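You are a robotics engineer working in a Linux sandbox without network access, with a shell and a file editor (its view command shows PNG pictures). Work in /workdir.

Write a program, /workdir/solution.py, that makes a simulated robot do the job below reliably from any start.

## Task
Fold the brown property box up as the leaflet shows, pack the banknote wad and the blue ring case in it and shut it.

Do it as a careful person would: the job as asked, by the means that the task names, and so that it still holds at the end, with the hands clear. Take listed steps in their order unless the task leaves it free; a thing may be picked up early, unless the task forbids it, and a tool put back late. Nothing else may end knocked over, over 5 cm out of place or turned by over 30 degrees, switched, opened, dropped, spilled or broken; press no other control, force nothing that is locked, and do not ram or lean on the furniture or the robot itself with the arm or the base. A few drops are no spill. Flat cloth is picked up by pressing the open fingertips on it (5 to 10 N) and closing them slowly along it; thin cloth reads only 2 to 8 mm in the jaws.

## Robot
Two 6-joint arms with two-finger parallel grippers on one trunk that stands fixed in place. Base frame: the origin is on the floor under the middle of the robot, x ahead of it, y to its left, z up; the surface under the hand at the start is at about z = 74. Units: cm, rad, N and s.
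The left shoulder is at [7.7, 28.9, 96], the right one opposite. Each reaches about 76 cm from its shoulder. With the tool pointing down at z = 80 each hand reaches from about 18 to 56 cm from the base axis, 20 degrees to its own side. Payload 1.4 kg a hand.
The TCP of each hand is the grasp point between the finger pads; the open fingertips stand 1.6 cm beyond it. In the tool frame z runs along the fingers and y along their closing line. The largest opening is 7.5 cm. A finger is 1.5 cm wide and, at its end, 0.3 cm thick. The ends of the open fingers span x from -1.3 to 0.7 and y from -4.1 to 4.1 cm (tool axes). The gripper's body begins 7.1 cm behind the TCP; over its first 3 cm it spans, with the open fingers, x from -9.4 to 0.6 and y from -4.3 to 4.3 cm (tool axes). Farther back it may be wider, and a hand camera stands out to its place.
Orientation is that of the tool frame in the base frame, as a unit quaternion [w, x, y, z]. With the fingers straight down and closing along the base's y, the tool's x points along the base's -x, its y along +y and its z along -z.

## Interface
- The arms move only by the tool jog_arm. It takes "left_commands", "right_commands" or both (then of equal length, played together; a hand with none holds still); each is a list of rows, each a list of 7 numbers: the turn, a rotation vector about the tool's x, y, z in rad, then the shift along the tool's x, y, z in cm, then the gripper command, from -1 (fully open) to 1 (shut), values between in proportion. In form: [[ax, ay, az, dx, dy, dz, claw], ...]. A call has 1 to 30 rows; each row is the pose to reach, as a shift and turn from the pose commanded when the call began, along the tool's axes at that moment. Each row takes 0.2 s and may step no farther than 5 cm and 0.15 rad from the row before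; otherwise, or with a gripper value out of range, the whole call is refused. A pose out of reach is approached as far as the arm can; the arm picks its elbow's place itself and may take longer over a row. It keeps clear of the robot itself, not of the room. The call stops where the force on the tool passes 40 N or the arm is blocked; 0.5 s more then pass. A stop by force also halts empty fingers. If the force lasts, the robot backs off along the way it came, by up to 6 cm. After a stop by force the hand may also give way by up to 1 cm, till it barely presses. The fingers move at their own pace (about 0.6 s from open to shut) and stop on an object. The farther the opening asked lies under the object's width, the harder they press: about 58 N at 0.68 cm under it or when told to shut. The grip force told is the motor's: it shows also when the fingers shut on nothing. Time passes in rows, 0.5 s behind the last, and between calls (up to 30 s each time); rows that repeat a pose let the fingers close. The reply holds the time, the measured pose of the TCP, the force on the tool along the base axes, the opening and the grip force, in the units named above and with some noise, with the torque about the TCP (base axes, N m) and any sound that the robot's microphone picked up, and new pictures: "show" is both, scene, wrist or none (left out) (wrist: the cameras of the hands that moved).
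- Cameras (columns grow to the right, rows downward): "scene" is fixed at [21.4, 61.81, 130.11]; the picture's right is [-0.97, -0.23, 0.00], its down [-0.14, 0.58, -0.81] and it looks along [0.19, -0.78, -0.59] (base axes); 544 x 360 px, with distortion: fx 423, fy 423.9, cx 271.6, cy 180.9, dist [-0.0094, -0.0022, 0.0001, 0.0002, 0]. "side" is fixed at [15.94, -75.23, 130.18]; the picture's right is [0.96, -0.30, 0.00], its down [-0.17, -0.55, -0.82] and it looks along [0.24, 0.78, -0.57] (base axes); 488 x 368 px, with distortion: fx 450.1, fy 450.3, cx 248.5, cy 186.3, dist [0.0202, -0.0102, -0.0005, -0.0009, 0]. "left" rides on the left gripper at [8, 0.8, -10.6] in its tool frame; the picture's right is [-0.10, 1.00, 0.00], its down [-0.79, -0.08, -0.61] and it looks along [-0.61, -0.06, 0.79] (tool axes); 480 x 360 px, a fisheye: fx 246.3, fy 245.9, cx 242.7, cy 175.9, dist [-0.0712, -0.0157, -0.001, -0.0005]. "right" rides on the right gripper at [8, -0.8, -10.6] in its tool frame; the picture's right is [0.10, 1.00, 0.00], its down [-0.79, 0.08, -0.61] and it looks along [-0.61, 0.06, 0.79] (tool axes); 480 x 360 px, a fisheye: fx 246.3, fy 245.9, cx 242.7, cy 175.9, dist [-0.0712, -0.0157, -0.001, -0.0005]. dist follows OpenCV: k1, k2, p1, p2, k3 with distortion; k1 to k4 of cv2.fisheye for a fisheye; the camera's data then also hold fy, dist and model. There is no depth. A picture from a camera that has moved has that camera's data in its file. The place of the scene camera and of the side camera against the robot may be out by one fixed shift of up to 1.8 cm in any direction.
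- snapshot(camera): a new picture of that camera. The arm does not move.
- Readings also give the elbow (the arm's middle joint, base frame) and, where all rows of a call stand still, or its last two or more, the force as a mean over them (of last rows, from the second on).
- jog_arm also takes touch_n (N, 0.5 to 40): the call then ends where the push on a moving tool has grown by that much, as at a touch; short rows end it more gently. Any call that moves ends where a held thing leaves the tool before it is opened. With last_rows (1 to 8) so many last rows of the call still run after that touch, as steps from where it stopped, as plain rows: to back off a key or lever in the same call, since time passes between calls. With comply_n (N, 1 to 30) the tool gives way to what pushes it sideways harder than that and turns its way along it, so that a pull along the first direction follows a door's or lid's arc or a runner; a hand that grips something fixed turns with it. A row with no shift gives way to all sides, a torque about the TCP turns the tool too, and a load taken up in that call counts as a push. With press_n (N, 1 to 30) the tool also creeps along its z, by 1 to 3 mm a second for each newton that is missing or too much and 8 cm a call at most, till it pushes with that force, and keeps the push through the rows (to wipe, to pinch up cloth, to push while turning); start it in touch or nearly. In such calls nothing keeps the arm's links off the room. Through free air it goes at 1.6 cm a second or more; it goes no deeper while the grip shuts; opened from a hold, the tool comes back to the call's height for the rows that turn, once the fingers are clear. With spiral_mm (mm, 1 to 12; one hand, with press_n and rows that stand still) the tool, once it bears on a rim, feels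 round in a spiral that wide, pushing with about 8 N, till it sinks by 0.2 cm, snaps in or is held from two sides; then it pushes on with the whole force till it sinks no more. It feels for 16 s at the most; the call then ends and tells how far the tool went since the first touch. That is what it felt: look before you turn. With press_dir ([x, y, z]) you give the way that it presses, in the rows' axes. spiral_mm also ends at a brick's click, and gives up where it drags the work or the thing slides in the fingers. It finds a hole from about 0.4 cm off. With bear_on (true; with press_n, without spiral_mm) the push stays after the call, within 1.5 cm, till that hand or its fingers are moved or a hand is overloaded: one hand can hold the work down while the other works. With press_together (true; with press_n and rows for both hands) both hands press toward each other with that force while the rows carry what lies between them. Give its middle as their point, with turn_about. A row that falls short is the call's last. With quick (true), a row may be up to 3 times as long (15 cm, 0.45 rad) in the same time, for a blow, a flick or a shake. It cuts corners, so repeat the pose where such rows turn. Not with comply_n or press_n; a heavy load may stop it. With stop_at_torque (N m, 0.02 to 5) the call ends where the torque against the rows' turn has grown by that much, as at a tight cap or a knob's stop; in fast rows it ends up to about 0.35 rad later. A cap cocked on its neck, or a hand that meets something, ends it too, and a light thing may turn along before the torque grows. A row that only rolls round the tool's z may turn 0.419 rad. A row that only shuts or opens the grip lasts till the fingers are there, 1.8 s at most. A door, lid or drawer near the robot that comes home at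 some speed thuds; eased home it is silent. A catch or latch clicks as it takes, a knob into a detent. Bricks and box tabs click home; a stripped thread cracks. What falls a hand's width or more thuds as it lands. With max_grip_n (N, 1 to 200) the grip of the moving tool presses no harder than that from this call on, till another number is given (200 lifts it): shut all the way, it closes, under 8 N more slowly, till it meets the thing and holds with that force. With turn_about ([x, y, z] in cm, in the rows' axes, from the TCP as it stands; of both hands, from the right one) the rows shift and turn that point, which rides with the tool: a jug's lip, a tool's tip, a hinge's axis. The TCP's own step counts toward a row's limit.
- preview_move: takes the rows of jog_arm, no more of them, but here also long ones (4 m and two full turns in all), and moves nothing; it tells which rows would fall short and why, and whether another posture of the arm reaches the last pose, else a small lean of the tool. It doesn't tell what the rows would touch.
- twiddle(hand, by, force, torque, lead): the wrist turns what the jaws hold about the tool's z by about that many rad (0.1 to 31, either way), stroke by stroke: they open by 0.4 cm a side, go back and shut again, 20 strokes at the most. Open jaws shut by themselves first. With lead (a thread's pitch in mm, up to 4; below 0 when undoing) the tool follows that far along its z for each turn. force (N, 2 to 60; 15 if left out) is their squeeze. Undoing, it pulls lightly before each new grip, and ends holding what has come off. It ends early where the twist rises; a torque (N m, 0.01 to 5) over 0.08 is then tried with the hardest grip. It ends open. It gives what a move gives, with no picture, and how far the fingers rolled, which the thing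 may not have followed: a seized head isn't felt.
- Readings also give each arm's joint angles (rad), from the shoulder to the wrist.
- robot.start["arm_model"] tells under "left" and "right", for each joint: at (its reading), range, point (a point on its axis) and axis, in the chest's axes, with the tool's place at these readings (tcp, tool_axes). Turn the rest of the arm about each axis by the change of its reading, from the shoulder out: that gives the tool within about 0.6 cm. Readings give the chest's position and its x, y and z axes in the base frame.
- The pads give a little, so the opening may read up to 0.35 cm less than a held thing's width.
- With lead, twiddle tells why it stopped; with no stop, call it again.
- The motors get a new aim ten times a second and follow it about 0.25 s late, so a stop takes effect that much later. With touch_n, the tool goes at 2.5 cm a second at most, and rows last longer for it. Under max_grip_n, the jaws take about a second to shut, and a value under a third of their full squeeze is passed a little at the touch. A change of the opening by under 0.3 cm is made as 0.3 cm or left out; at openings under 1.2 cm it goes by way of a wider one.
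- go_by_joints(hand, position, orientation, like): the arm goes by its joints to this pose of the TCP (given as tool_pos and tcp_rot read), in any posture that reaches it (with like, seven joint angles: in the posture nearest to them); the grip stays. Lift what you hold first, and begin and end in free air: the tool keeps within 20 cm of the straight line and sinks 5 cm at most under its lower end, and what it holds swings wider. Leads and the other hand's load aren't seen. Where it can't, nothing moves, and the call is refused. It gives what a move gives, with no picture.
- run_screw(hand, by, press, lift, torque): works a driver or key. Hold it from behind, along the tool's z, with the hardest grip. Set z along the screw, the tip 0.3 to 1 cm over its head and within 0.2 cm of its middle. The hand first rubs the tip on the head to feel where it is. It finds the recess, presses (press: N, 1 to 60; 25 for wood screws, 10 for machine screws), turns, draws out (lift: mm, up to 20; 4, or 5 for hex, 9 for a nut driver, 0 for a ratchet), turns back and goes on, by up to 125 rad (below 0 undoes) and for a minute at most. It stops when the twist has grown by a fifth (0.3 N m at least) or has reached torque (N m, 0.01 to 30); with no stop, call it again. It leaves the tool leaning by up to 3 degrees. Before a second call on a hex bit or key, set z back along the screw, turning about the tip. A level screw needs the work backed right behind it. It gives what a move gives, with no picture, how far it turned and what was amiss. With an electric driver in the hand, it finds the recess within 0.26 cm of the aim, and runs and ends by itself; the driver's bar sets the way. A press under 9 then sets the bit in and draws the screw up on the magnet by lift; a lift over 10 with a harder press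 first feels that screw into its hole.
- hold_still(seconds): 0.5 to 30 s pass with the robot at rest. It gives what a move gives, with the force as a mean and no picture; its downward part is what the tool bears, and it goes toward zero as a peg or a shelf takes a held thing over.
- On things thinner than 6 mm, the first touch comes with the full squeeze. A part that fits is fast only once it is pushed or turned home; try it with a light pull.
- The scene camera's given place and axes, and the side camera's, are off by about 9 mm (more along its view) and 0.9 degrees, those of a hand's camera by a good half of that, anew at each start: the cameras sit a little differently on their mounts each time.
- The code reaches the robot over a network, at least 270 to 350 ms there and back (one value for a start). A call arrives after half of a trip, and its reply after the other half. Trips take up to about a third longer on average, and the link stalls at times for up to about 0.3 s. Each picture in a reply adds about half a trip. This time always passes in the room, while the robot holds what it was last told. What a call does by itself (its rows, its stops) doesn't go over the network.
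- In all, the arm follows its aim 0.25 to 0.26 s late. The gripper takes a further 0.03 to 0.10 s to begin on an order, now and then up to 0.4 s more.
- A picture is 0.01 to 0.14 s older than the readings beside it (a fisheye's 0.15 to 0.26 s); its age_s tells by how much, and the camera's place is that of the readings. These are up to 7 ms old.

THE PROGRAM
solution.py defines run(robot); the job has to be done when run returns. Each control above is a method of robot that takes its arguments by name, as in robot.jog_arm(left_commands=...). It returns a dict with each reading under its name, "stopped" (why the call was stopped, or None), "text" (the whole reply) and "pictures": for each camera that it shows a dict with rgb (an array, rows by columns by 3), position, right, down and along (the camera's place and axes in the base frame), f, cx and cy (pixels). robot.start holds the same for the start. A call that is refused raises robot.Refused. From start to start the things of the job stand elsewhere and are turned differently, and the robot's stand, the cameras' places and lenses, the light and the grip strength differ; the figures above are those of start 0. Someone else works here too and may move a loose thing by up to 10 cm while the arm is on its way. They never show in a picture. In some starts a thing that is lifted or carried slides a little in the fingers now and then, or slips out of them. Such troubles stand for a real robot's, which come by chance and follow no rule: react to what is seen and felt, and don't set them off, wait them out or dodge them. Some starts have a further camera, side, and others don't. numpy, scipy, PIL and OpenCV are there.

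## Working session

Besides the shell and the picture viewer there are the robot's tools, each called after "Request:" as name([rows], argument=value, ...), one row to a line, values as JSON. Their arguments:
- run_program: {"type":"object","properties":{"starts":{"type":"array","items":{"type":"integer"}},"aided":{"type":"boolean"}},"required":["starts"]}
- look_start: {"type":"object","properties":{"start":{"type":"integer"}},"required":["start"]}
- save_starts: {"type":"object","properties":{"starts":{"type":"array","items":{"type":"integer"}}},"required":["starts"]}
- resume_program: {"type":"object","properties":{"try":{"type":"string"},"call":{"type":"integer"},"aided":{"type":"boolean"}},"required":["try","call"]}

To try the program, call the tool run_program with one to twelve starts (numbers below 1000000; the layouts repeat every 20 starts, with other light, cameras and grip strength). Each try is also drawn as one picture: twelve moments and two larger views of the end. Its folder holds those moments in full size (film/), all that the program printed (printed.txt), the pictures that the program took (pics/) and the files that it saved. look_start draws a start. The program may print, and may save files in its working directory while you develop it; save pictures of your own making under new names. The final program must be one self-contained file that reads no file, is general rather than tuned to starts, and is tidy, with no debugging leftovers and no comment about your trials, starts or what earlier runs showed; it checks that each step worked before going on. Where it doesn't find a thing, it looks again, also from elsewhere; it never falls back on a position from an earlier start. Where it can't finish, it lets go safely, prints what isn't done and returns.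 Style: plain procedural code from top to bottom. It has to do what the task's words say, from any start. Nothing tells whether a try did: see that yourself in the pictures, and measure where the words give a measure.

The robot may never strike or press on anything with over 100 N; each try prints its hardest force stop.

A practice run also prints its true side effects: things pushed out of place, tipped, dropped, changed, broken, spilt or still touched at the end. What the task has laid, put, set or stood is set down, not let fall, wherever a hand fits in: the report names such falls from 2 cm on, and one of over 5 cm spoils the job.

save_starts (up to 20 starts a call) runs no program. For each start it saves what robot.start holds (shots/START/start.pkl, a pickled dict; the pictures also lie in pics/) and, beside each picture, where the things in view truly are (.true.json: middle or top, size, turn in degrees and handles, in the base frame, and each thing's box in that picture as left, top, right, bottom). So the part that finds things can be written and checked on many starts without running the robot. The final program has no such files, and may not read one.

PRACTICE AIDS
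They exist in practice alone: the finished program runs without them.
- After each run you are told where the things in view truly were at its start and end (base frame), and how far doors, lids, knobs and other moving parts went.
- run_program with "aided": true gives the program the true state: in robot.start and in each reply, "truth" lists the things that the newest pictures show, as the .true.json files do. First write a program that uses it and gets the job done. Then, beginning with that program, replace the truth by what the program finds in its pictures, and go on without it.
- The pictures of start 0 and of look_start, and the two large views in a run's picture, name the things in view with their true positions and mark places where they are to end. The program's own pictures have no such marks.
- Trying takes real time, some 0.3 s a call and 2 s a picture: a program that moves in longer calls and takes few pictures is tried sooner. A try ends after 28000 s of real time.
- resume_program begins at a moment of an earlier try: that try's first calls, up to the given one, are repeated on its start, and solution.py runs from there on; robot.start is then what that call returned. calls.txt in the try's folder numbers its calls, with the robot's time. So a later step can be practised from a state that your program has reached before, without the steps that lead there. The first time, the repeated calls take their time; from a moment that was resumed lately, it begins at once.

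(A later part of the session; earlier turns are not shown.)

```bash
cd /workdir && sed -n 360,706p src/d_steps.py
```

```text
def lift_lid(h):
    """Takes the raised wing in the jaws and lifts the lid by it, so that the back crease breaks."""
    def point(lid, gap, reach=2.8, wing=27):
        T = panel_poses({**S['fold'], 'back': lid, 'lid': 0, h + ' wing': wing})[h + ' wing']
        return at(apply(T, spot(h, 15.6, WING + reach, CARD / 2)),
                  turn(-EY, lid) @ grip(h, 'near', 89 - wing, np.interp(wing, [27, 60], [5, 25])), gap)
    o = OTHER[h]
    if S['fold'][h + ' wing'] < 10:
        pry_wing(h)
    pin(o, -1, 4, grip(o, 'out', 40, 5), 4, 16)
    bent, R = min(S['fold'][h + ' wing'], 80), grip(h, 'near', 62, 5)
    if bent < 35:
        travel(h, at(spot(h, 15.6, 14, 2.5), R, 3))
        go({h: [at(spot(h, 15.6, v, 1.6), R, 3) for v in (12.5, 9.9)]})
    else:
        travel(h, point(0, 4, 7, bent))
        go({h: [point(0, 4, wing=bent), point(0, 0.5, wing=bent), point(0, 0.5, wing=bent / 2 + 13)]})
    pinch(h, [point(0, 0)])
    go({h: [point(a, 0) for a in (15, 30, 45, 62)]}); rep('up', h)
    go({h: [point(45, 0), point(28, 0), point(28, 3), point(28, 3), point(28, 3, 7)]})
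    see_box([h], {'back': (24, 12), h + ' wing': (25, 12)})
    expect('back', 14, 60)


def raise_back(h):
    """Pushes the back wall over almost flat, from where it springs back upright."""
    def point(a, r):
        R = grip(h, 'near', np.interp(a, [15, 40, 90, 145], [70, 78, 75, 62]), np.interp(a, [35, 90], [20, 0]))
        return at(lid_point(h, a, r, 6.5), R)
    o = OTHER[h]
    pin(o, 0, 16.5, grip(o, 'out', 41), 7, 18)
    travel(h, at(spot(h, 17, 14, 1.8), grip(h, 'near', 70, 20)))
    go({h: [point(a, r) for a, r in ((9, 12), (25, 11), (45, 9.5), (65, 8), (90, 7), (120, 5.5), (145, 4.5), (170, 4.2))]}, step=0.8)
    p, R, _ = wanted(h)
    go({h: [at(p, R, 0, -3 * EZ)]}); rep('press', h)
    go({h: [at(lid_point(h, a, r, 6.5), R) for a, r in ((160, 4.2), (120, 4.2), (90, 4.2), (60, 4.2), (30, 5.5))]}, step=0.6)
    go({h: [at(spot(h, 10, 16, 4), R)]}, step=2)
    see_box([h], {'back': (80, 20), h + ' wing': (26, 10)})
    expect('back', 65, 100)


def flatten_wing(h):
    """Bends the pried wing back into the plane of the lid, out of the way of the side wall."""
    def point(back, a, r, gap):
        wing = panel_poses({**S['fold'], 'back': back, h + ' wing': a})[h + ' wing']
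        return at(apply(wing, spot(h, 15, WING + r, 0)), turn(SIDE[h] * EZ, a) @ grip(h, 'out', 30), gap)
    if not S['hold'][OTHER[h]]:
        pin(OTHER[h], 0, 16.5, grip(OTHER[h], 'out', 41), 7, 18)
    back, bent = S['fold']['back'], S['fold'][h + ' wing']
    travel(h, point(back, bent, 6, 4.5))
    go({h: [point(back, bent, 2.7, 4.5), point(back, bent, 2.7, 1.5), point(88, bent, 2.7, 1.5), point(88, bent, 2.7, 0)]}, rest=2)
    go({h: [point(88, a, 2.7, 0) for a in (0, -15, -27)]}, rest=2); rep('turned')
    go({h: [point(88, *rest) for rest in ((-15, 2.7, 0), (-5, 2.7, 0), (-5, 2.7, 4), (-5, 2.7, 4), (-5, 7, 4))]})
    see_box([h], {h + ' wing': (0, 12), 'back': (84, 6)})
    expect(h + ' wing', -25, 14)


def on_lid(h, angle, gap, out=0, push=0):
    """The waypoint with the jaws round the lid and one of its wings, or so far out from there."""
    R = grip(h, 'out', 60, angle - 90)
    return at(lid_point(h, angle, 9, 7) - out * R[:, 2], R, gap, -push * EZ)


def hold_lid(h, angle, goal=None):
    """Takes the upright lid in the jaws, slides the box to a goal and holds it down with the lid at the angle."""
    now = max(S['fold']['back'] + 0.45 * S['fold']['lid'], 79)
    if S['hold'][h] != 'lid':
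        release(h)
        travel(h, on_lid(h, now, 6.5, 8))
        pinch(h, [on_lid(h, now, 6.5), on_lid(h, now, 0)], 'lid')
    release(OTHER[h])
    go({h: [on_lid(h, angle, 0)]}, rest=0)
    if goal is not None:
        S['box'] = goal
    go({h: [on_lid(h, angle, 0), on_lid(h, angle, 0, push=10)]})
    see_box([OTHER[h]], {'back': (angle, 6)}, 1.0)


# ---------------------------------------------------------------- the front wall and the ears

def on_front(h, angle, gap, tilt=0, reach=2.4, push=0):
    """The waypoint with the jaws round the front wall, which stands at this angle to the table while the floor
    is tilted up about the back crease."""
    crease = DEEP * EX + turn(EY, tilt) @ spot(h, -2 * DEEP, 4, CARD / 2)
    return at(crease + turn(EY, angle) @ [-reach, 0, 0], grip(h, 'out', 35, 90 - angle), gap, -push * EZ)


def tip_back(h):
    """Pushes the lid down on the table, so that the floor stands up with the front wall on top."""
    if not lies_at(S['flat'], 2):
        hold_lid(h, 84, S['flat'])
    release(h)
    R = grip(h, 'out', 35, 20)
    travel(OTHER[h], home(OTHER[h]))
    travel(h, at(lid_point(h, 110, 11, 5), R))
    go({h: [at(lid_point(h, a, 11, 5), R) for a in (90, 70, 50, 30)]}, step=0.6, rest=4)
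    go({h: [at(spot(h, 14, 14, 10), R)]}, step=2)
    see_box([h], {'floor': (70, 30), 'back': (70, 4)}, 1.5)
    expect('floor', 55, 105)


def raise_front(h):
    """Takes the front wall of the box that lies on its back, and bends it while setting the box down again."""
    if S['fold']['floor'] < 55:
        tip_back(OTHER[h])
    tilt, start = S['fold']['floor'], place_of(S['box'])
    travel(OTHER[h], home(OTHER[h]))
    travel(h, on_front(h, tilt, 6, tilt, 8))
    pinch(h, [on_front(h, tilt, 6, tilt), on_front(h, tilt, 0, tilt)], 'front')
    go({h: [on_front(h, 62, 0, 62), on_front(h, 62, 0, 62, push=4), on_front(h, 90, 0, 50, push=4)]}); rep('bent', h)
    way = []
    for a, part in ((35, 0.5), (17, 1), (0, 1)):
        S['box'] = on_table(*start + part * (place_of(S['work']) - start))
        way.append(on_front(h, 90, 0, a, push=1))
    go({h: way + [on_front(h, 80, 0), on_front(h, 80, 0, push=12)]}); rep('down', h)
    see_box([OTHER[h]], {'floor': (0, 1), 'front': (80, 8)}, 1.5)
    expect('front', 65, 100)


def hold_front(h, angle):
    """Takes the front wall in the jaws, stands it at the angle and holds the box down by it, in its working place."""
    now, gap = max(S['fold']['front'], 68), np.interp(S['fold']['front'], [45, 68], [7.4, 4.5])
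    if S['hold'][h] != 'front':
        release(h)
        travel(h, on_front(h, now, gap, reach=7.5))
        pinch(h, [on_front(h, now, gap), on_front(h, now, 0)], 'front')
        release(OTHER[h])
    p, R, _ = wanted(h)
    T = hinge((-DEEP, 0, 0), EY, np.radians(angle - now))
    if not lies_at(S['work'], 1.5):
        go({h: [at(p, R)]}, rest=0)
        S['box'] = S['work']
    go({h: [at(apply(T, p), T[:3, :3] @ R), at(apply(T, p), T[:3, :3] @ R, 0, -12 * EZ)]})
    see_box([OTHER[h]], {'front': (angle, 6), 'back': (S['fold']['back'], 5)}, 1.0)


def fold_ear(h, wall):
    """Sweeps an ear of the 'back' or 'front' wall inward, far enough for it to spring back square."""
    name, end = f'{h} {wall} ear', 1 if wall == 'back' else -1
    crease = spot(h, end * (DEEP + 0.2), EAR, 2.0 if end > 0 else 1.6)

    def point(a, more=0):
        if end > 0:
            R = grip(h, 'near', *(np.interp(a, [20, 90, 140], ends) for ends in ((60, 55, 42), (0, 5, 35), (0, 25, 42))))
        else:
            R = grip(h, 'out', np.interp(a, [40, 150], [35, 40]), np.interp(a, [40, 150], [8, -10]))
        r = np.interp(a, [40, 90], [3.6, 3.3]) + more
        return crease + r * spot(h, -end * np.sin(np.radians(a)), np.cos(np.radians(a)), 0), R
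    if wall == 'back':
        hold_lid(OTHER[h], 84, S['upright'])
    else:
        hold_front(OTHER[h], 80)
    first = S['fold'][name] - 35
    travel(h, at(*point(first, 2)))
    go({h: [at(*point(a)) for a in (first, -30, -10, 15) if a >= first]})
    follow(h, [point(a) for a in (40, 65, 90, 115, 135, 150, 162, 168) if a > first], 2); rep('swept', h)
    go({h: [at(*point(a)) for a in (140, 110, 80, 60)] + [at(*point(50, 2.5))]})
    see_box([h], {name: (96, 25)})
    expect(name, 78, 125)


# ---------------------------------------------------------------- the side walls

def side_creases(h):
    return tuple(f'{h} {name}' for name in ('outer', 'top', 'inner', 'front ear', 'back ear'))


def rolled(h):
    outer, top, inner = (S['fold'][name] for name in side_creases(h)[:3])
    return outer > 80 and outer + top + inner > 255


def jaws(h, inner, outer):
    """The waypoint that puts the two fingertips at these places (v, z)."""
    (v, z), (dv, dz) = np.add(inner, outer) / 2, np.subtract(outer, inner)
    return spot(h, -1.5, v, z), grip(h, 'near', np.degrees(np.arctan2(-dz, dv)), 16), np.hypot(dv, dz)


def in_wall(h, v, lean, gap, push=0, z=1.1):
    """The waypoint with the jaws round a side wall."""
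    return at(spot(h, -1.5, v, z), grip(h, 'near', lean, 16), gap, -push * EZ)


def seat_tab(h):
    """Squeezes the rolled wall and rocks it: one way lifts its tab over the floor, the other draws it into its slot."""
    S['heard'] = ''
    go({h: [in_wall(h, 7.9, -7, 2.8)]})
    for _ in range(3):
        go({h: [in_wall(h, 7.9, -7, 0)]}, rest=5, max_grip_n=8); rep('f shut', h)
        go({h: [in_wall(h, 8.1, 3, 0), in_wall(h, 8, 10, 0)]}, step=0.3); rep('f out', h)
        go({h: [in_wall(h, 8, 10, 0, 8)]}, rest=3, max_grip_n=45)
        for v, lean in ((8.35, 0), (8.4, -7), (8.5, -14), (8.65, -19), (8.8, -24)):
            go({h: [in_wall(h, v, lean, 0, 8)]}, step=0.3, rest=2); rep(f'f in {lean}', h)
            if 'click' in S['heard']:
                rep(f'seated {lean}')
                go({h: [in_wall(h, v, lean, 3), in_wall(h, 8.35, 0, 3), in_wall(h, 8.35, 0, 3, z=7), in_wall(h, 16, 20, 3, z=9)]},
                   max_grip_n=200)
                return
            if gap_of(h) > 0.9 - 0.07 * lean:
                break
    raise Failed(f'the {h} wall did not click home')


def roll_side(h):
    """Gets the fingers under a side flap, stands it up and rolls it over the ears until its tab is home."""
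    o = OTHER[h]
    hold_front(o, 88)
    R = grip(h, 'near', 70, 0)
    if S['fold']['back'] < 82:
        travel(h, at(spot(h, 10, 12, 4), R))
        go({h: [at(spot(h, u, 6.5, 4), R) for u in (8, 5.3)]}); rep('nudged', h)
        go({h: [at(spot(h, 8, 6.5, 4), R), at(spot(h, 10, 14, 4), R)]}, step=0.6); rep('left')
    R = grip(h, 'near', 55, 28)
    travel(h, at(spot(h, 0, 22, 1.5), R))
    held = wanted(o)
    tilted = S['box'] @ hinge(spot(o, 0, WIDE, 0), SIDE[h] * EX, np.radians(8))
    go({o: [at(*held, -2 * EZ), at(*held, -2 * EZ, base=tilted)]})
    go({h: [at(spot(h, 0, 20, 0.6), R), at(spot(h, 0, 16.5, 0.6), R), at(spot(h, 0, 16.5, 2), R)]})
    go({o: [at(*held, -2 * EZ), at(*held, -12 * EZ)]})
    go({h: [at(*jaws(h, *pair)) for pair in [((15.8, 3.2), (16.3, 2.4)), ((14, 5.4), (15.5, 2.7)), ((11.8, 7), (13.8, 3)),
                                             ((9.5, 7.6), (11.8, 3)), ((8.2, 7.9), (10.4, 3))]]}); rep('up', h)
    follow(h, [jaws(h, *pair) for pair in [((6.8, 7.9), (9.2, 3)), ((5.8, 7.1), (8.8, 3)), ((5.3, 6), (8.7, 3)), ((5.2, 4.8), (8.7, 3)), ((5.4, 3.8), (8.7, 2.8)),
                                         ((5.9, 2.9), (8.7, 2.5)), ((6.5, 2.2), (8.7, 2.1))]], 4); rep('rolled', h)
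    seat_tab(h)
    see_box([h], {'back': (87, 5), **{name: (90, 3) for name in side_creases(h)}})
    if not rolled(h):
        raise Failed(f'the {h} wall has sprung open')


# ---------------------------------------------------------------- the lid

def round_wing(h, a, beyond=0, push=0, fold=None):
    """The waypoint with one finger behind the lid and the other behind its wing, which is folded by a degrees."""
    along, front = turn(EZ, a)[:2] @ [beyond + np.interp(a, [120, 170], [2.9, 2.3]), -0.3, 0]
    rear = min(front, -np.interp(a, [100, 140], [1, 0.1]))
    lid = panel_poses({**S['fold'], **(fold or {})})['lid']
    p = spot(h, DEEP + HIGH + 4.9, WING + 0.1 + along, (front + rear) / 2)
    return apply(lid, p), lid[:3, :3] @ turn(EY, 90) @ grip(h, 'out', 72), front - rear, push * lid[:3, :3] @ turn(SIDE[h] * EX, a) @ EZ


def clamp_wing(h):
    """Folds a wing flat against the lid and keeps both in the jaws."""
    first = S['fold'][h + ' wing'] - 25
    travel(h, at(*round_wing(h, first / 2, 3.5)))
    go({h: [at(*round_wing(h, a)) for a in (first, 5)]})
    follow(h, [round_wing(h, a, push=np.interp(a, [45, 110], [2, 1])) for a in (30, 45, 60, 75, 90, 112, 135, 155)], 4)
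    go({h: [at(*round_wing(h, 178)[:2])]}, rest=5, max_grip_n=20); rep('clamped', h)
    S['hold'][h] = 'wing'


def fold_wings(h):
    o = OTHER[h]
    hold_lid(o, 88, S['work'])
    clamp_wing(h)
    go({h: [at(*wanted(h), -10 * EZ)]})
    release(o)
    see_box([o], {h + ' wing': (170, 3), 'lid': (0, 8)})
    clamp_wing(o)
    go({k: [at(*round_wing(k, 178, fold={'back': 90, 'lid': lid})[:2], 0, -3 * EZ) for lid in (10, 25, 38, 45)] for k in HANDS}, max_grip_n=200); rep('lid', *HANDS)
    let_go(h, 1.8)
    see_box([h], {h + ' wing': (103, 12), o + ' wing': (170, 3), 'lid': (45, 10)}, 1.0)


def round_corner(h, lid, tuck, push=0.0):
    """The waypoint with one finger on the tuck flap and the other over the lid, or on it once the flap is folded."""
    poses = panel_poses({**S['fold'], 'back': 90, 'lid': lid, 'tuck': tuck})
    far = apply(poses['lid'], spot(h, DEEP + HIGH + 6.3, 2.5, -0.1))
    near = apply(poses['tuck'], spot(h, DEEP + HIGH + LID + 3.2, 2.5, -0.1))
    du, _, dz = far - near
    dz = max(dz, 0.25 * du)
    return (near + [du / 2, 0, dz / 2], grip(h, 'out', 25, np.degrees(np.arctan2(dz, du))), np.hypot(du, dz),
            push * poses['tuck'][:3, 2])


def fold_tuck(h):
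    o = OTHER[h]
    p, R, _ = wanted(o)
    travel(h, home(h))
    S['box'] = on_table(41, 4, 15)
    go({o: [at(p, R, 0, -EZ)]}, rest=0)
    go({o: [at(p, R, 0, -5 * EZ)]})
    see_box([h], {'lid': (45, 8)}, 1.0)
    lid = S['fold']['lid'] + S['fold']['back'] - 90
    p, R, gap, _ = round_corner(h, lid, 0)
    travel(h, at(p + 3 * EZ, R, gap))
    go({h: [at(p + 0.5 * EZ, R, gap)]})
    for a, push in ((25, 3.5), (50, 3.5), (75, 3.5), (95, 3), (114, 3)):
        go(braced(h, [at(*round_corner(h, lid + 1, a, push))])); rep(f'tuck {a}', h)


def straddle(h, near, far):
    """The waypoint that puts the two fingertips at these places (u, z) over the box."""
    (u, z), (du, dz) = np.add(near, far) / 2, np.subtract(far, near)
    return spot(h, u, 2.5, z), grip(h, 'out', 25, np.degrees(np.arctan2(dz, du))), np.hypot(du, dz)


def on_top(h, lid, above=0.0, push=0):
    """The waypoint with the shut fingertips on the lid, which is shut by so many degrees."""
    p = apply(panel_poses({**S['fold'], 'back': 90, 'lid': lid})['lid'], spot(h, DEEP + HIGH + 7, 0, -0.3 - above))
    return at(p, grip(h, 'out', 20, 5), 0, -push * EZ)


def shut_lid(h):
    o = OTHER[h]
    held, lid = {k: S['want'][k] for k in HANDS}, S['fold']['lid'] + S['fold']['back'] - 90
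    for a in (54, 62, 69):
        T = S['box'] @ hinge((DEEP, 0, HIGH), -EY, np.radians(a - lid)) @ inv(S['box'])
        go({k: [at(*held[k][:3], base=T)[:3] + held[k][3:]] for k in HANDS}); rep(f'lid {a}', h, o)
    go({k: [at(*wanted(k), -EZ)] for k in HANDS})
    let_go(o, 1.4); rep('o left')
    for near, far, push in (((-4.6, 5.7), (-1.1, 7), 2), ((-5.6, 6.1), (-1.3, 6.3), 3), ((-6, 6.3), (-1.5, 5.15), 3), ((-6, 6.3), (-1.5, 5.15), 8)):
        go({h: [at(*straddle(h, near, far), -push * EZ)]}); rep(f'shut', h)
    rise(h, height=5)
    see_box(HANDS, {'back': (90, 2), 'lid': (88, 18), 'tuck': (88, 4), h + ' wing': (103, 4), o + ' wing': (103, 4)}, 1.0)


def lift_edge(h, gap, leans, force):
    """Pushes on the edge of a wing, toward its crease, and carries it up by friction."""
    inward, R = spot(h, 0, -1, 0), grip(h, 'near', leans[0], 20)
    edge = spot(h, 15.7, 12, 0) + gap / 2 * R @ inward
    start = catch_edge(h, R, gap, edge, inward)
    for angles in ((0.3, 1, 4, 7), (9.5,), (12,), (15,), (18,), (22,), (27,), (32,), (37,)):
        way = []
        for a in angles:
            Q, R = turn(SIDE[h] * EX, a), grip(h, 'near', np.interp(a, [0, 1, 7], leans), 20)
            lift = np.interp(a, [0, 1, 7, 17], [-1.5, 0, 1.1, 3.2])
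            way.append(at(start + 4.2 * (inward - Q @ inward), R, gap, Q @ (np.interp(a, [4, 12], [6, force]) * inward + lift * EZ)))
        go({h: way}, step=0.15); rep(f'f pry {a} {tip(h) - wanted(h)[0]}')
        if (tip(h) - wanted(h)[0]) @ inward > 0.9:
            break
    rep(f'pry {start - edge} {a}')
    go(braced(h, [at(tip(h), R, gap), at(edge - 2 * inward + 3 * EZ, R, gap)]))


def is_shut():
    return S['fold']['back'] + S['fold']['lid'] > 175


def close_box(h):
    fold_wings(h)
    fold_tuck(h)
    shut_lid(h)
    if not is_shut():
        raise Failed('the lid stands open')
```

```bash
cd /workdir && cat src/c_track.py src/c_u_items.py
```

```text
# ---------------------------------------------------------------- fitting things to the edges in pictures

BINS = 8  # directions of edges that are told apart
VIEWS = [(0.45, -0.6, -0.65), (0.25, -0.4, -0.9), (0.3, -0.85, -0.45)]  # ways in which the left hand looks at the box


def make_shape(outlines, build):
    """A thing of flat faces. Its edge points are weights of its corners, which build(angles) gives."""
    flat = np.vstack(outlines)
    eye = np.eye(len(flat))
    faces = np.split(np.arange(len(flat)), np.cumsum([len(outline) for outline in outlines])[:-1])
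    rows = [(eye[a] + (i + 0.5) / count * (eye[b] - eye[a]), eye[b] - eye[a], k)
            for k, face in enumerate(faces) for a, b in zip(face, np.roll(face, -1))
            for count in [int(np.linalg.norm(flat[b] - flat[a]) / 0.5)] for i in range(count)]
    points, ways, owners = map(np.array, zip(*rows))
    return dict(build=build, faces=faces, points=points, ways=ways, owners=owners, seams=np.zeros(len(rows), bool))


def pruned(shape, keep):
    return dict(shape, **{key: shape[key][keep] for key in ('points', 'ways', 'owners', 'seams')})


def box_corners(angles):
    poses = panel_poses(dict(zip(PANELS, angles)))
    return np.vstack([apply(poses[name], panel[3]) for name, panel in PANELS.items()])


def box_shape():
    """Each crease is kept once, as a seam of the panel that turns about it."""
    panels = list(PANELS.values())
    shape = make_shape([panel[3] for panel in panels], box_corners)
    flat = box_corners(np.zeros(len(panels)))
    keep = np.ones(len(shape['owners']), bool)
    for i, (point, way) in enumerate(zip(shape['points'] @ flat, unit(shape['ways'] @ flat))):
        beside = (point + 0.1 * np.cross(EZ, way))[:2]
        for k, panel in enumerate(panels):
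            if cv2.pointPolygonTest(panel[3][:, :2].astype(np.float32), tuple(beside), False) > 0:
                shape['seams'][i], keep[i] = True, k < shape['owners'][i]
    hulls = [face[cv2.convexHull(flat[face, :2].astype(np.float32), returnPoints=False)[:, 0]] for face in shape['faces']]
    return pruned(dict(shape, faces=hulls), keep)


def block_shape(length, width, height):
    """A block on the table, less its corners, which may be rounded."""
    block = corners((-length / 2, length / 2), (-width / 2, width / 2), (0, height))
    outlines = [block[face] for face in ([1, 3, 7, 5], [0, 1, 3, 2], [4, 5, 7, 6], [0, 1, 5, 4], [2, 3, 7, 6])]
    shape = make_shape(outlines, lambda angles: np.vstack(outlines))
    return pruned(shape, cdist((shape['points'] @ np.vstack(outlines))[:, :2], block[:, :2]).min(1) > 0.5)


BOX = box_shape()


def trace_edges(view):
    """Adds to a view, for each direction, the nearest edge to every pixel and a reward for lying close to it."""
    shades = np.log(view['rgb'] + 25)
    slopes = np.array([cv2.Sobel(shades, cv2.CV_32F, *order) for order in ((1, 0), (0, 1))]) * 1000 / 8
    dx, dy = np.take_along_axis(slopes, np.hypot(*slopes).argmax(-1)[None, ..., None], -1)[..., 0]
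    free = unhidden(view)
    edges = cv2.Canny(dx.astype(np.int16), dy.astype(np.int16), 22, 40, L2gradient=True) * free > 0
    direction = np.arctan2(dx, -dy)
    reach = 4.0 if view['name'] in HANDS else 2.0
    rewards, nearest = [], []
    for k in range(BINS):
        distance, index = distance_transform_edt(~edges | (np.abs(np.sin(direction - k * np.pi / BINS)) > 0.33), return_indices=True)
        close = np.exp(-0.5 * (distance / reach) ** 2).astype(np.float32)
        rewards.append((close - 0.8 * cv2.blur(close, (41, 41)) - 0.15) * free)
        nearest.append(index[::-1].transpose(1, 2, 0))
    return dict(view, free=free, rewards=np.array(rewards), nearest=np.array(nearest), pose=camera_pose(view))


def cells(view, pixels):
    """Rows and columns of pixels, and whether they lie on the picture."""
    rounded = pixels.round().astype(int)
    kept = np.clip(rounded, 0, np.array(view['free'].shape[::-1]) - 1)
    return kept[..., 1], kept[..., 0], (kept == rounded).all(-1)


def placed(shape, state):
    """A thing's corners. Its state is x, y and turn on the table, then its angles."""
    return apply(on_table(*state[:3]), shape['build'](state[3:]))


def sight(view, T, shape, state):
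    """The edge points that a camera at T sees: their numbers, pixels, normals and direction bins."""
    rays = placed(shape, state) - T[:3, 3]
    points = shape['points'] @ rays
    seen = ~shape['seams'] | (np.abs(state.take(3 + shape['owners'], mode='clip')) > 40)
    for face in shape['faces']:
        sides = np.cross(rays[face], rays[np.roll(face, -1)])
        normal = unit(sides.sum(0))
        facing = np.sign(rays[face[0]] @ normal)
        seen &= (facing * points @ sides.T < 0).any(1) | (facing * (points - rays[face[0]]) @ normal < 0.12)
    pixels = project(view, T, points + T[:3, 3])
    rows, columns, inside = cells(view, pixels)
    seen = np.flatnonzero(seen & inside & (view['free'][rows, columns] > 0) & (unit(points) @ T[:3, 2] > 0.5))
    along = unit(project(view, T, points[seen] + T[:3, 3] + 0.001 * shape['ways'][seen] @ rays) - pixels[seen])
    bins = np.round(np.arctan2(along[:, 1], along[:, 0]) * BINS / np.pi).astype(int) % BINS
    return seen, pixels[seen], along[:, ::-1] * [1, -1], bins


def rewards(views, shape, state, shifts):
    """How well a thing lies on the edges of the views, for each shift of it."""
    total = np.zeros(len(shifts))
    for view in views:
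        seen, _, _, bins = sight(view, view['pose'], shape, state)
        points = shape['points'][seen] @ placed(shape, state)
        rows, columns, inside = cells(view, project(view, view['pose'], points + shifts[:, None]))
        total += (view['rewards'][bins, rows, columns] * inside).sum(1)
    return total


def search(views, shape, guess, doubt):
    """Tries places round the guess, and each doubtful angle in turn."""
    state = guess.copy()

    def steps(i, step):
        count = int(min(90, 2.5 * doubt[i]) / step)
        return step * np.arange(-count, count + 1)
    shifts = corners(steps(0, 0.4), steps(1, 0.4), (0,))
    doubtful = 3 + np.flatnonzero(doubt[3:] > 4)
    for i in [2, *doubtful] * (2 if len(doubtful) else 1):
        tries = []
        for change in steps(i, 2.5 if shape is BOX else 7.5):
            trial = np.r_[guess[:2], state[2:]] if i == 2 else state.copy()
            trial[i] = guess[i] + change
            moves = shifts if i == 2 else np.zeros((1, 3))
            scores = rewards(views, shape, trial, moves) - (change / doubt[i]) ** 2 - ((moves / doubt[0]) ** 2).sum(1)
            trial[:2] += moves[scores.argmax(), :2]
            tries.append((scores.max(), trial))
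        state = max(tries, key=lambda option: option[0])[1]
    return state


def fit_shape(views, shape, guess, doubt):
    """The state that fits the views best, how sure each part of it is, and the share of edges found."""
    count = len(guess)
    x = np.r_[search(views, shape, guess, doubt), np.zeros(6 * len(views))]
    prior = np.r_[guess, np.zeros(6 * len(views))]
    trust = np.diag(np.r_[doubt, ([0.2] * 3 + [0.08] * 3) * len(views)] ** -2.0)

    def cameras(x):
        return [view['pose'] @ nudge(slip) for view, slip in zip(views, x[count:].reshape(-1, 6))]
    for scale in (4, 3, 2, 1.5, 1.5):
        pairs = []
        for view, T in zip(views, cameras(x)):
            seen, pixels, normals, bins = sight(view, T, shape, x[:count])
            rows, columns, _ = cells(view, pixels)
            pairs.append((shape['points'][seen], view['nearest'][bins, rows, columns], normals))

        def offsets(x):
            block = placed(shape, x[:count])
            return np.vstack([project(view, T, points @ block) - edges for view, T, (points, edges, _) in zip(views, cameras(x), pairs)])
        normals, off = np.vstack([pair[2] for pair in pairs]), offsets(x)
        J = np.array([((offsets(x + 0.01 * e) - off) * normals).sum(1) / 0.01 for e in np.eye(len(x))])
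        distance = np.linalg.norm(off, axis=1)
        weighted = J * 0.15 / (1 + (distance / (1.5 * scale)) ** 2) ** 2
        spread = np.linalg.inv(weighted @ J.T + trust)
        x = x - spread @ (weighted @ (off * normals).sum(1) + trust @ (x - prior))
    return x[:count], np.sqrt(np.diag(spread))[:count], (distance < 2.5).sum() / (len(distance) + 10)


def box_state():
    return np.r_[place_of(S['box']), [S['fold'][name] for name in PANELS]]


def viewpoint(h, k):
    """The k-th place from which a hand's camera has the box in view."""
    way = unit(np.multiply(VIEWS[k], [1, SIDE[h], 1]))
    p = S['box'][:3, 3] + [2, 0, 4] - 16 * way
    return at([max(p[0], 29), p[1], p[2]], aim(way, [-1, -0.4 * SIDE[h], 0]), OPEN, base=np.eye(4))


def see_box(free, folds=None, moved=0.6):
    """Measures the box's place and folds, looking with the free hands from place after place until it is sure.
    folds gives the expected angle of each crease that was worked on, and how far that may be off."""
    guess, doubt = box_state(), np.r_[moved, moved, 4 * moved, [3.5 if abs(S['fold'][name]) > 10 else 1.2 for name in PANELS]]
    doubt[3] = 0.3
    changed = [3 + list(PANELS).index(name) for name in folds or {}]
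    for i, expected in zip(changed, (folds or {}).values()):
        guess[i], doubt[i] = expected
    S['fold'], views = dict(zip(PANELS, guess[3:])), []
    for k in range(len(VIEWS)):
        for h in free:
            travel(h, viewpoint(h, k), rest=2)
        views += [trace_edges(view) for view in look(*(free if k else S['slip']))]
        state, spread, share = fit_shape(views, BOX, guess, doubt)
        state, share = judge(views, guess, doubt, state, spread, share)  # dev
        if share > 0.72 - 0.06 * k and (spread[changed] < 5 + 2 * k).all():
            S['box'], S['fold'] = on_table(*state[:3]), dict(zip(PANELS, state[3:]))
            return
        doubt[:3] = np.maximum(doubt[:3], [4.5, 4.5, 12])
    raise Failed('the box was lost from view')


# ---------------------------------------------------------------- the things to pack, and the leaflet

WAD, CASE = 'banknote wad', 'ring case'
ITEMS = {WAD: (5.2, 6.6, 1.8), CASE: (4.6, 4.6, 2.4)}
SHAPES = {name: block_shape(*size) for name, size in ITEMS.items()}


def beside_box(view):
    """1 where the picture shows neither the robot nor the box."""
    mask = unhidden(view)
    pixels = project(view, camera_pose(view), placed(BOX, box_state()))
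    for face in BOX['faces']:
        cv2.fillConvexPoly(mask, pixels[face].round().astype(np.int32), 0)
    return mask


def map_points(mask):
    (x0, y0), _, pitch = AREA
    return np.argwhere(mask)[:, ::-1] * pitch + [x0, y0]


def coloured(view, name):
    """Where a picture has an item's colour."""
    red, green, blue = np.moveaxis(view['rgb'], -1, 0)
    return blue > 1.15 * red + 5 if name == CASE else (green > 0.78 * red) & (blue < 1.02 * red) & (green > 25)


def find_leaflet(views):
    """Notes the part of the table that the leaflet stands on or hides: a large white area behind the box."""
    votes = np.zeros((2,) + AREA[1][::-1], np.float32)
    for view in views:
        red, green, blue = np.moveaxis(view['rgb'], -1, 0)
        free = beside_box(view)
        white = coloured(view, WAD) & (blue > 0.75 * red) & (green > 0.8 * np.average(green, weights=view['warm'] + 1e-6))
        sheet = (plan_view(view, white * free, *AREA, TABLE + 0.5) > 0.5).astype(np.uint8)
        outlines, sheet = cv2.findContours(sheet, cv2.RETR_EXTERNAL, cv2.CHAIN_APPROX_SIMPLE)[0], 0 * sheet
        for outline in outlines:
            if cv2.contourArea(outline) * AREA[2] ** 2 > 80:
                cv2.fillConvexPoly(sheet, cv2.convexHull(outline), 1)
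        votes += [sheet, plan_view(view, view['warm'] * free, *AREA, TABLE + 0.5) * (1 - sheet)]
    points = map_points(cv2.morphologyEx((votes[0] > votes[1]).astype(np.uint8), cv2.MORPH_OPEN, np.ones((9, 9))))
    S['leaflet'] = np.vstack([points[points[:, 0] > S['box'][0, 3] + 10], [200, 0]])


def off_leaflet(P):
    return cdist(np.atleast_2d(P)[:, :2], S['leaflet']).min()


def patches(views, name):
    """Places where a patch of an item's colour and size lies on the wood, the likeliest first."""
    votes = np.zeros((3,) + AREA[1][::-1], np.float32)
    for view in views:
        tinted, free = coloured(view, name), beside_box(view)
        votes += [plan_view(view, image * free, *AREA, TABLE + ITEMS[name][2]) for image in (tinted, view['warm'] * ~tinted, 1)]
    radius = AREA[2] * np.hypot(*np.mgrid[-15:16, -15:16])
    disc, ring = ([cv2.filter2D(vote, -1, kernel / kernel.sum()) for vote in votes] for kernel in (radius < 2.3, abs(radius - 6) < 1))
    score = disc[0] / (disc[2] + 0.3) * (ring[1] / (ring[2] + 0.1)) ** 2
    peaks = (score == cv2.dilate(score, np.ones((17, 17)))) & (score > 0.15)
    return [p for p in map_points(peaks)[np.argsort(-score[peaks])] if 18 < p[0] < 75 and off_leaflet(p) > 1.5][:3]


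def fit_item(views, name, near):
    """How well an item's edges and colour are seen near a point or a place (about 1 at best), and its place."""
    place, _, share = fit_shape(views, SHAPES[name], np.r_[near, 0][:3], np.array([0.8, 0.8, 90 if len(near) < 3 else 10]))
    top = apply(on_table(*place), corners(*[np.linspace(-1.8, 1.8, 5)] * 2, ITEMS[name][2:]))
    tint = max(sample(coloured(view, name) * view['free'], project(view, view['pose'], top), 0).mean() for view in views)
    note('item', name, near, place, share, tint, item_error(name, place))
    return (share + 0.2 * tint) * (tint > 0.2), place


def find_item(name, views=()):
    """Seeks an item on the table: in the views given, then from one place after another."""
    views = [trace_edges(view) for view in views]
    for k in range(len(SURVEY) + 1):
        if k:
            views = views[-2:] + [trace_edges(view) for view in sorted(survey(k - 1), key=lambda view: view['name'] in HANDS)]
        fits = [fit_item(views, name, near) for near in patches(views, name)]
        score, place = max(fits, key=lambda fit: fit[0], default=(0, None))
        if score > 0.92 - 0.02 * k:
            S['items'][name] = place
            return
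    raise Failed(f'the {name} was not found')


def surroundings():
    """Points on the items that lie on the table, and on the leaflet, which leans back."""
    foot = S['leaflet'][np.unique(S['leaflet'][:, 1], return_index=True)[1][::4]]
    return np.vstack([np.c_[foot + [0.4 * z, 0], np.full(len(foot), TABLE + z)] for z in range(0, 30, 4)]
                     + [placed(SHAPES[name], place) for name, place in S['items'].items()])
```

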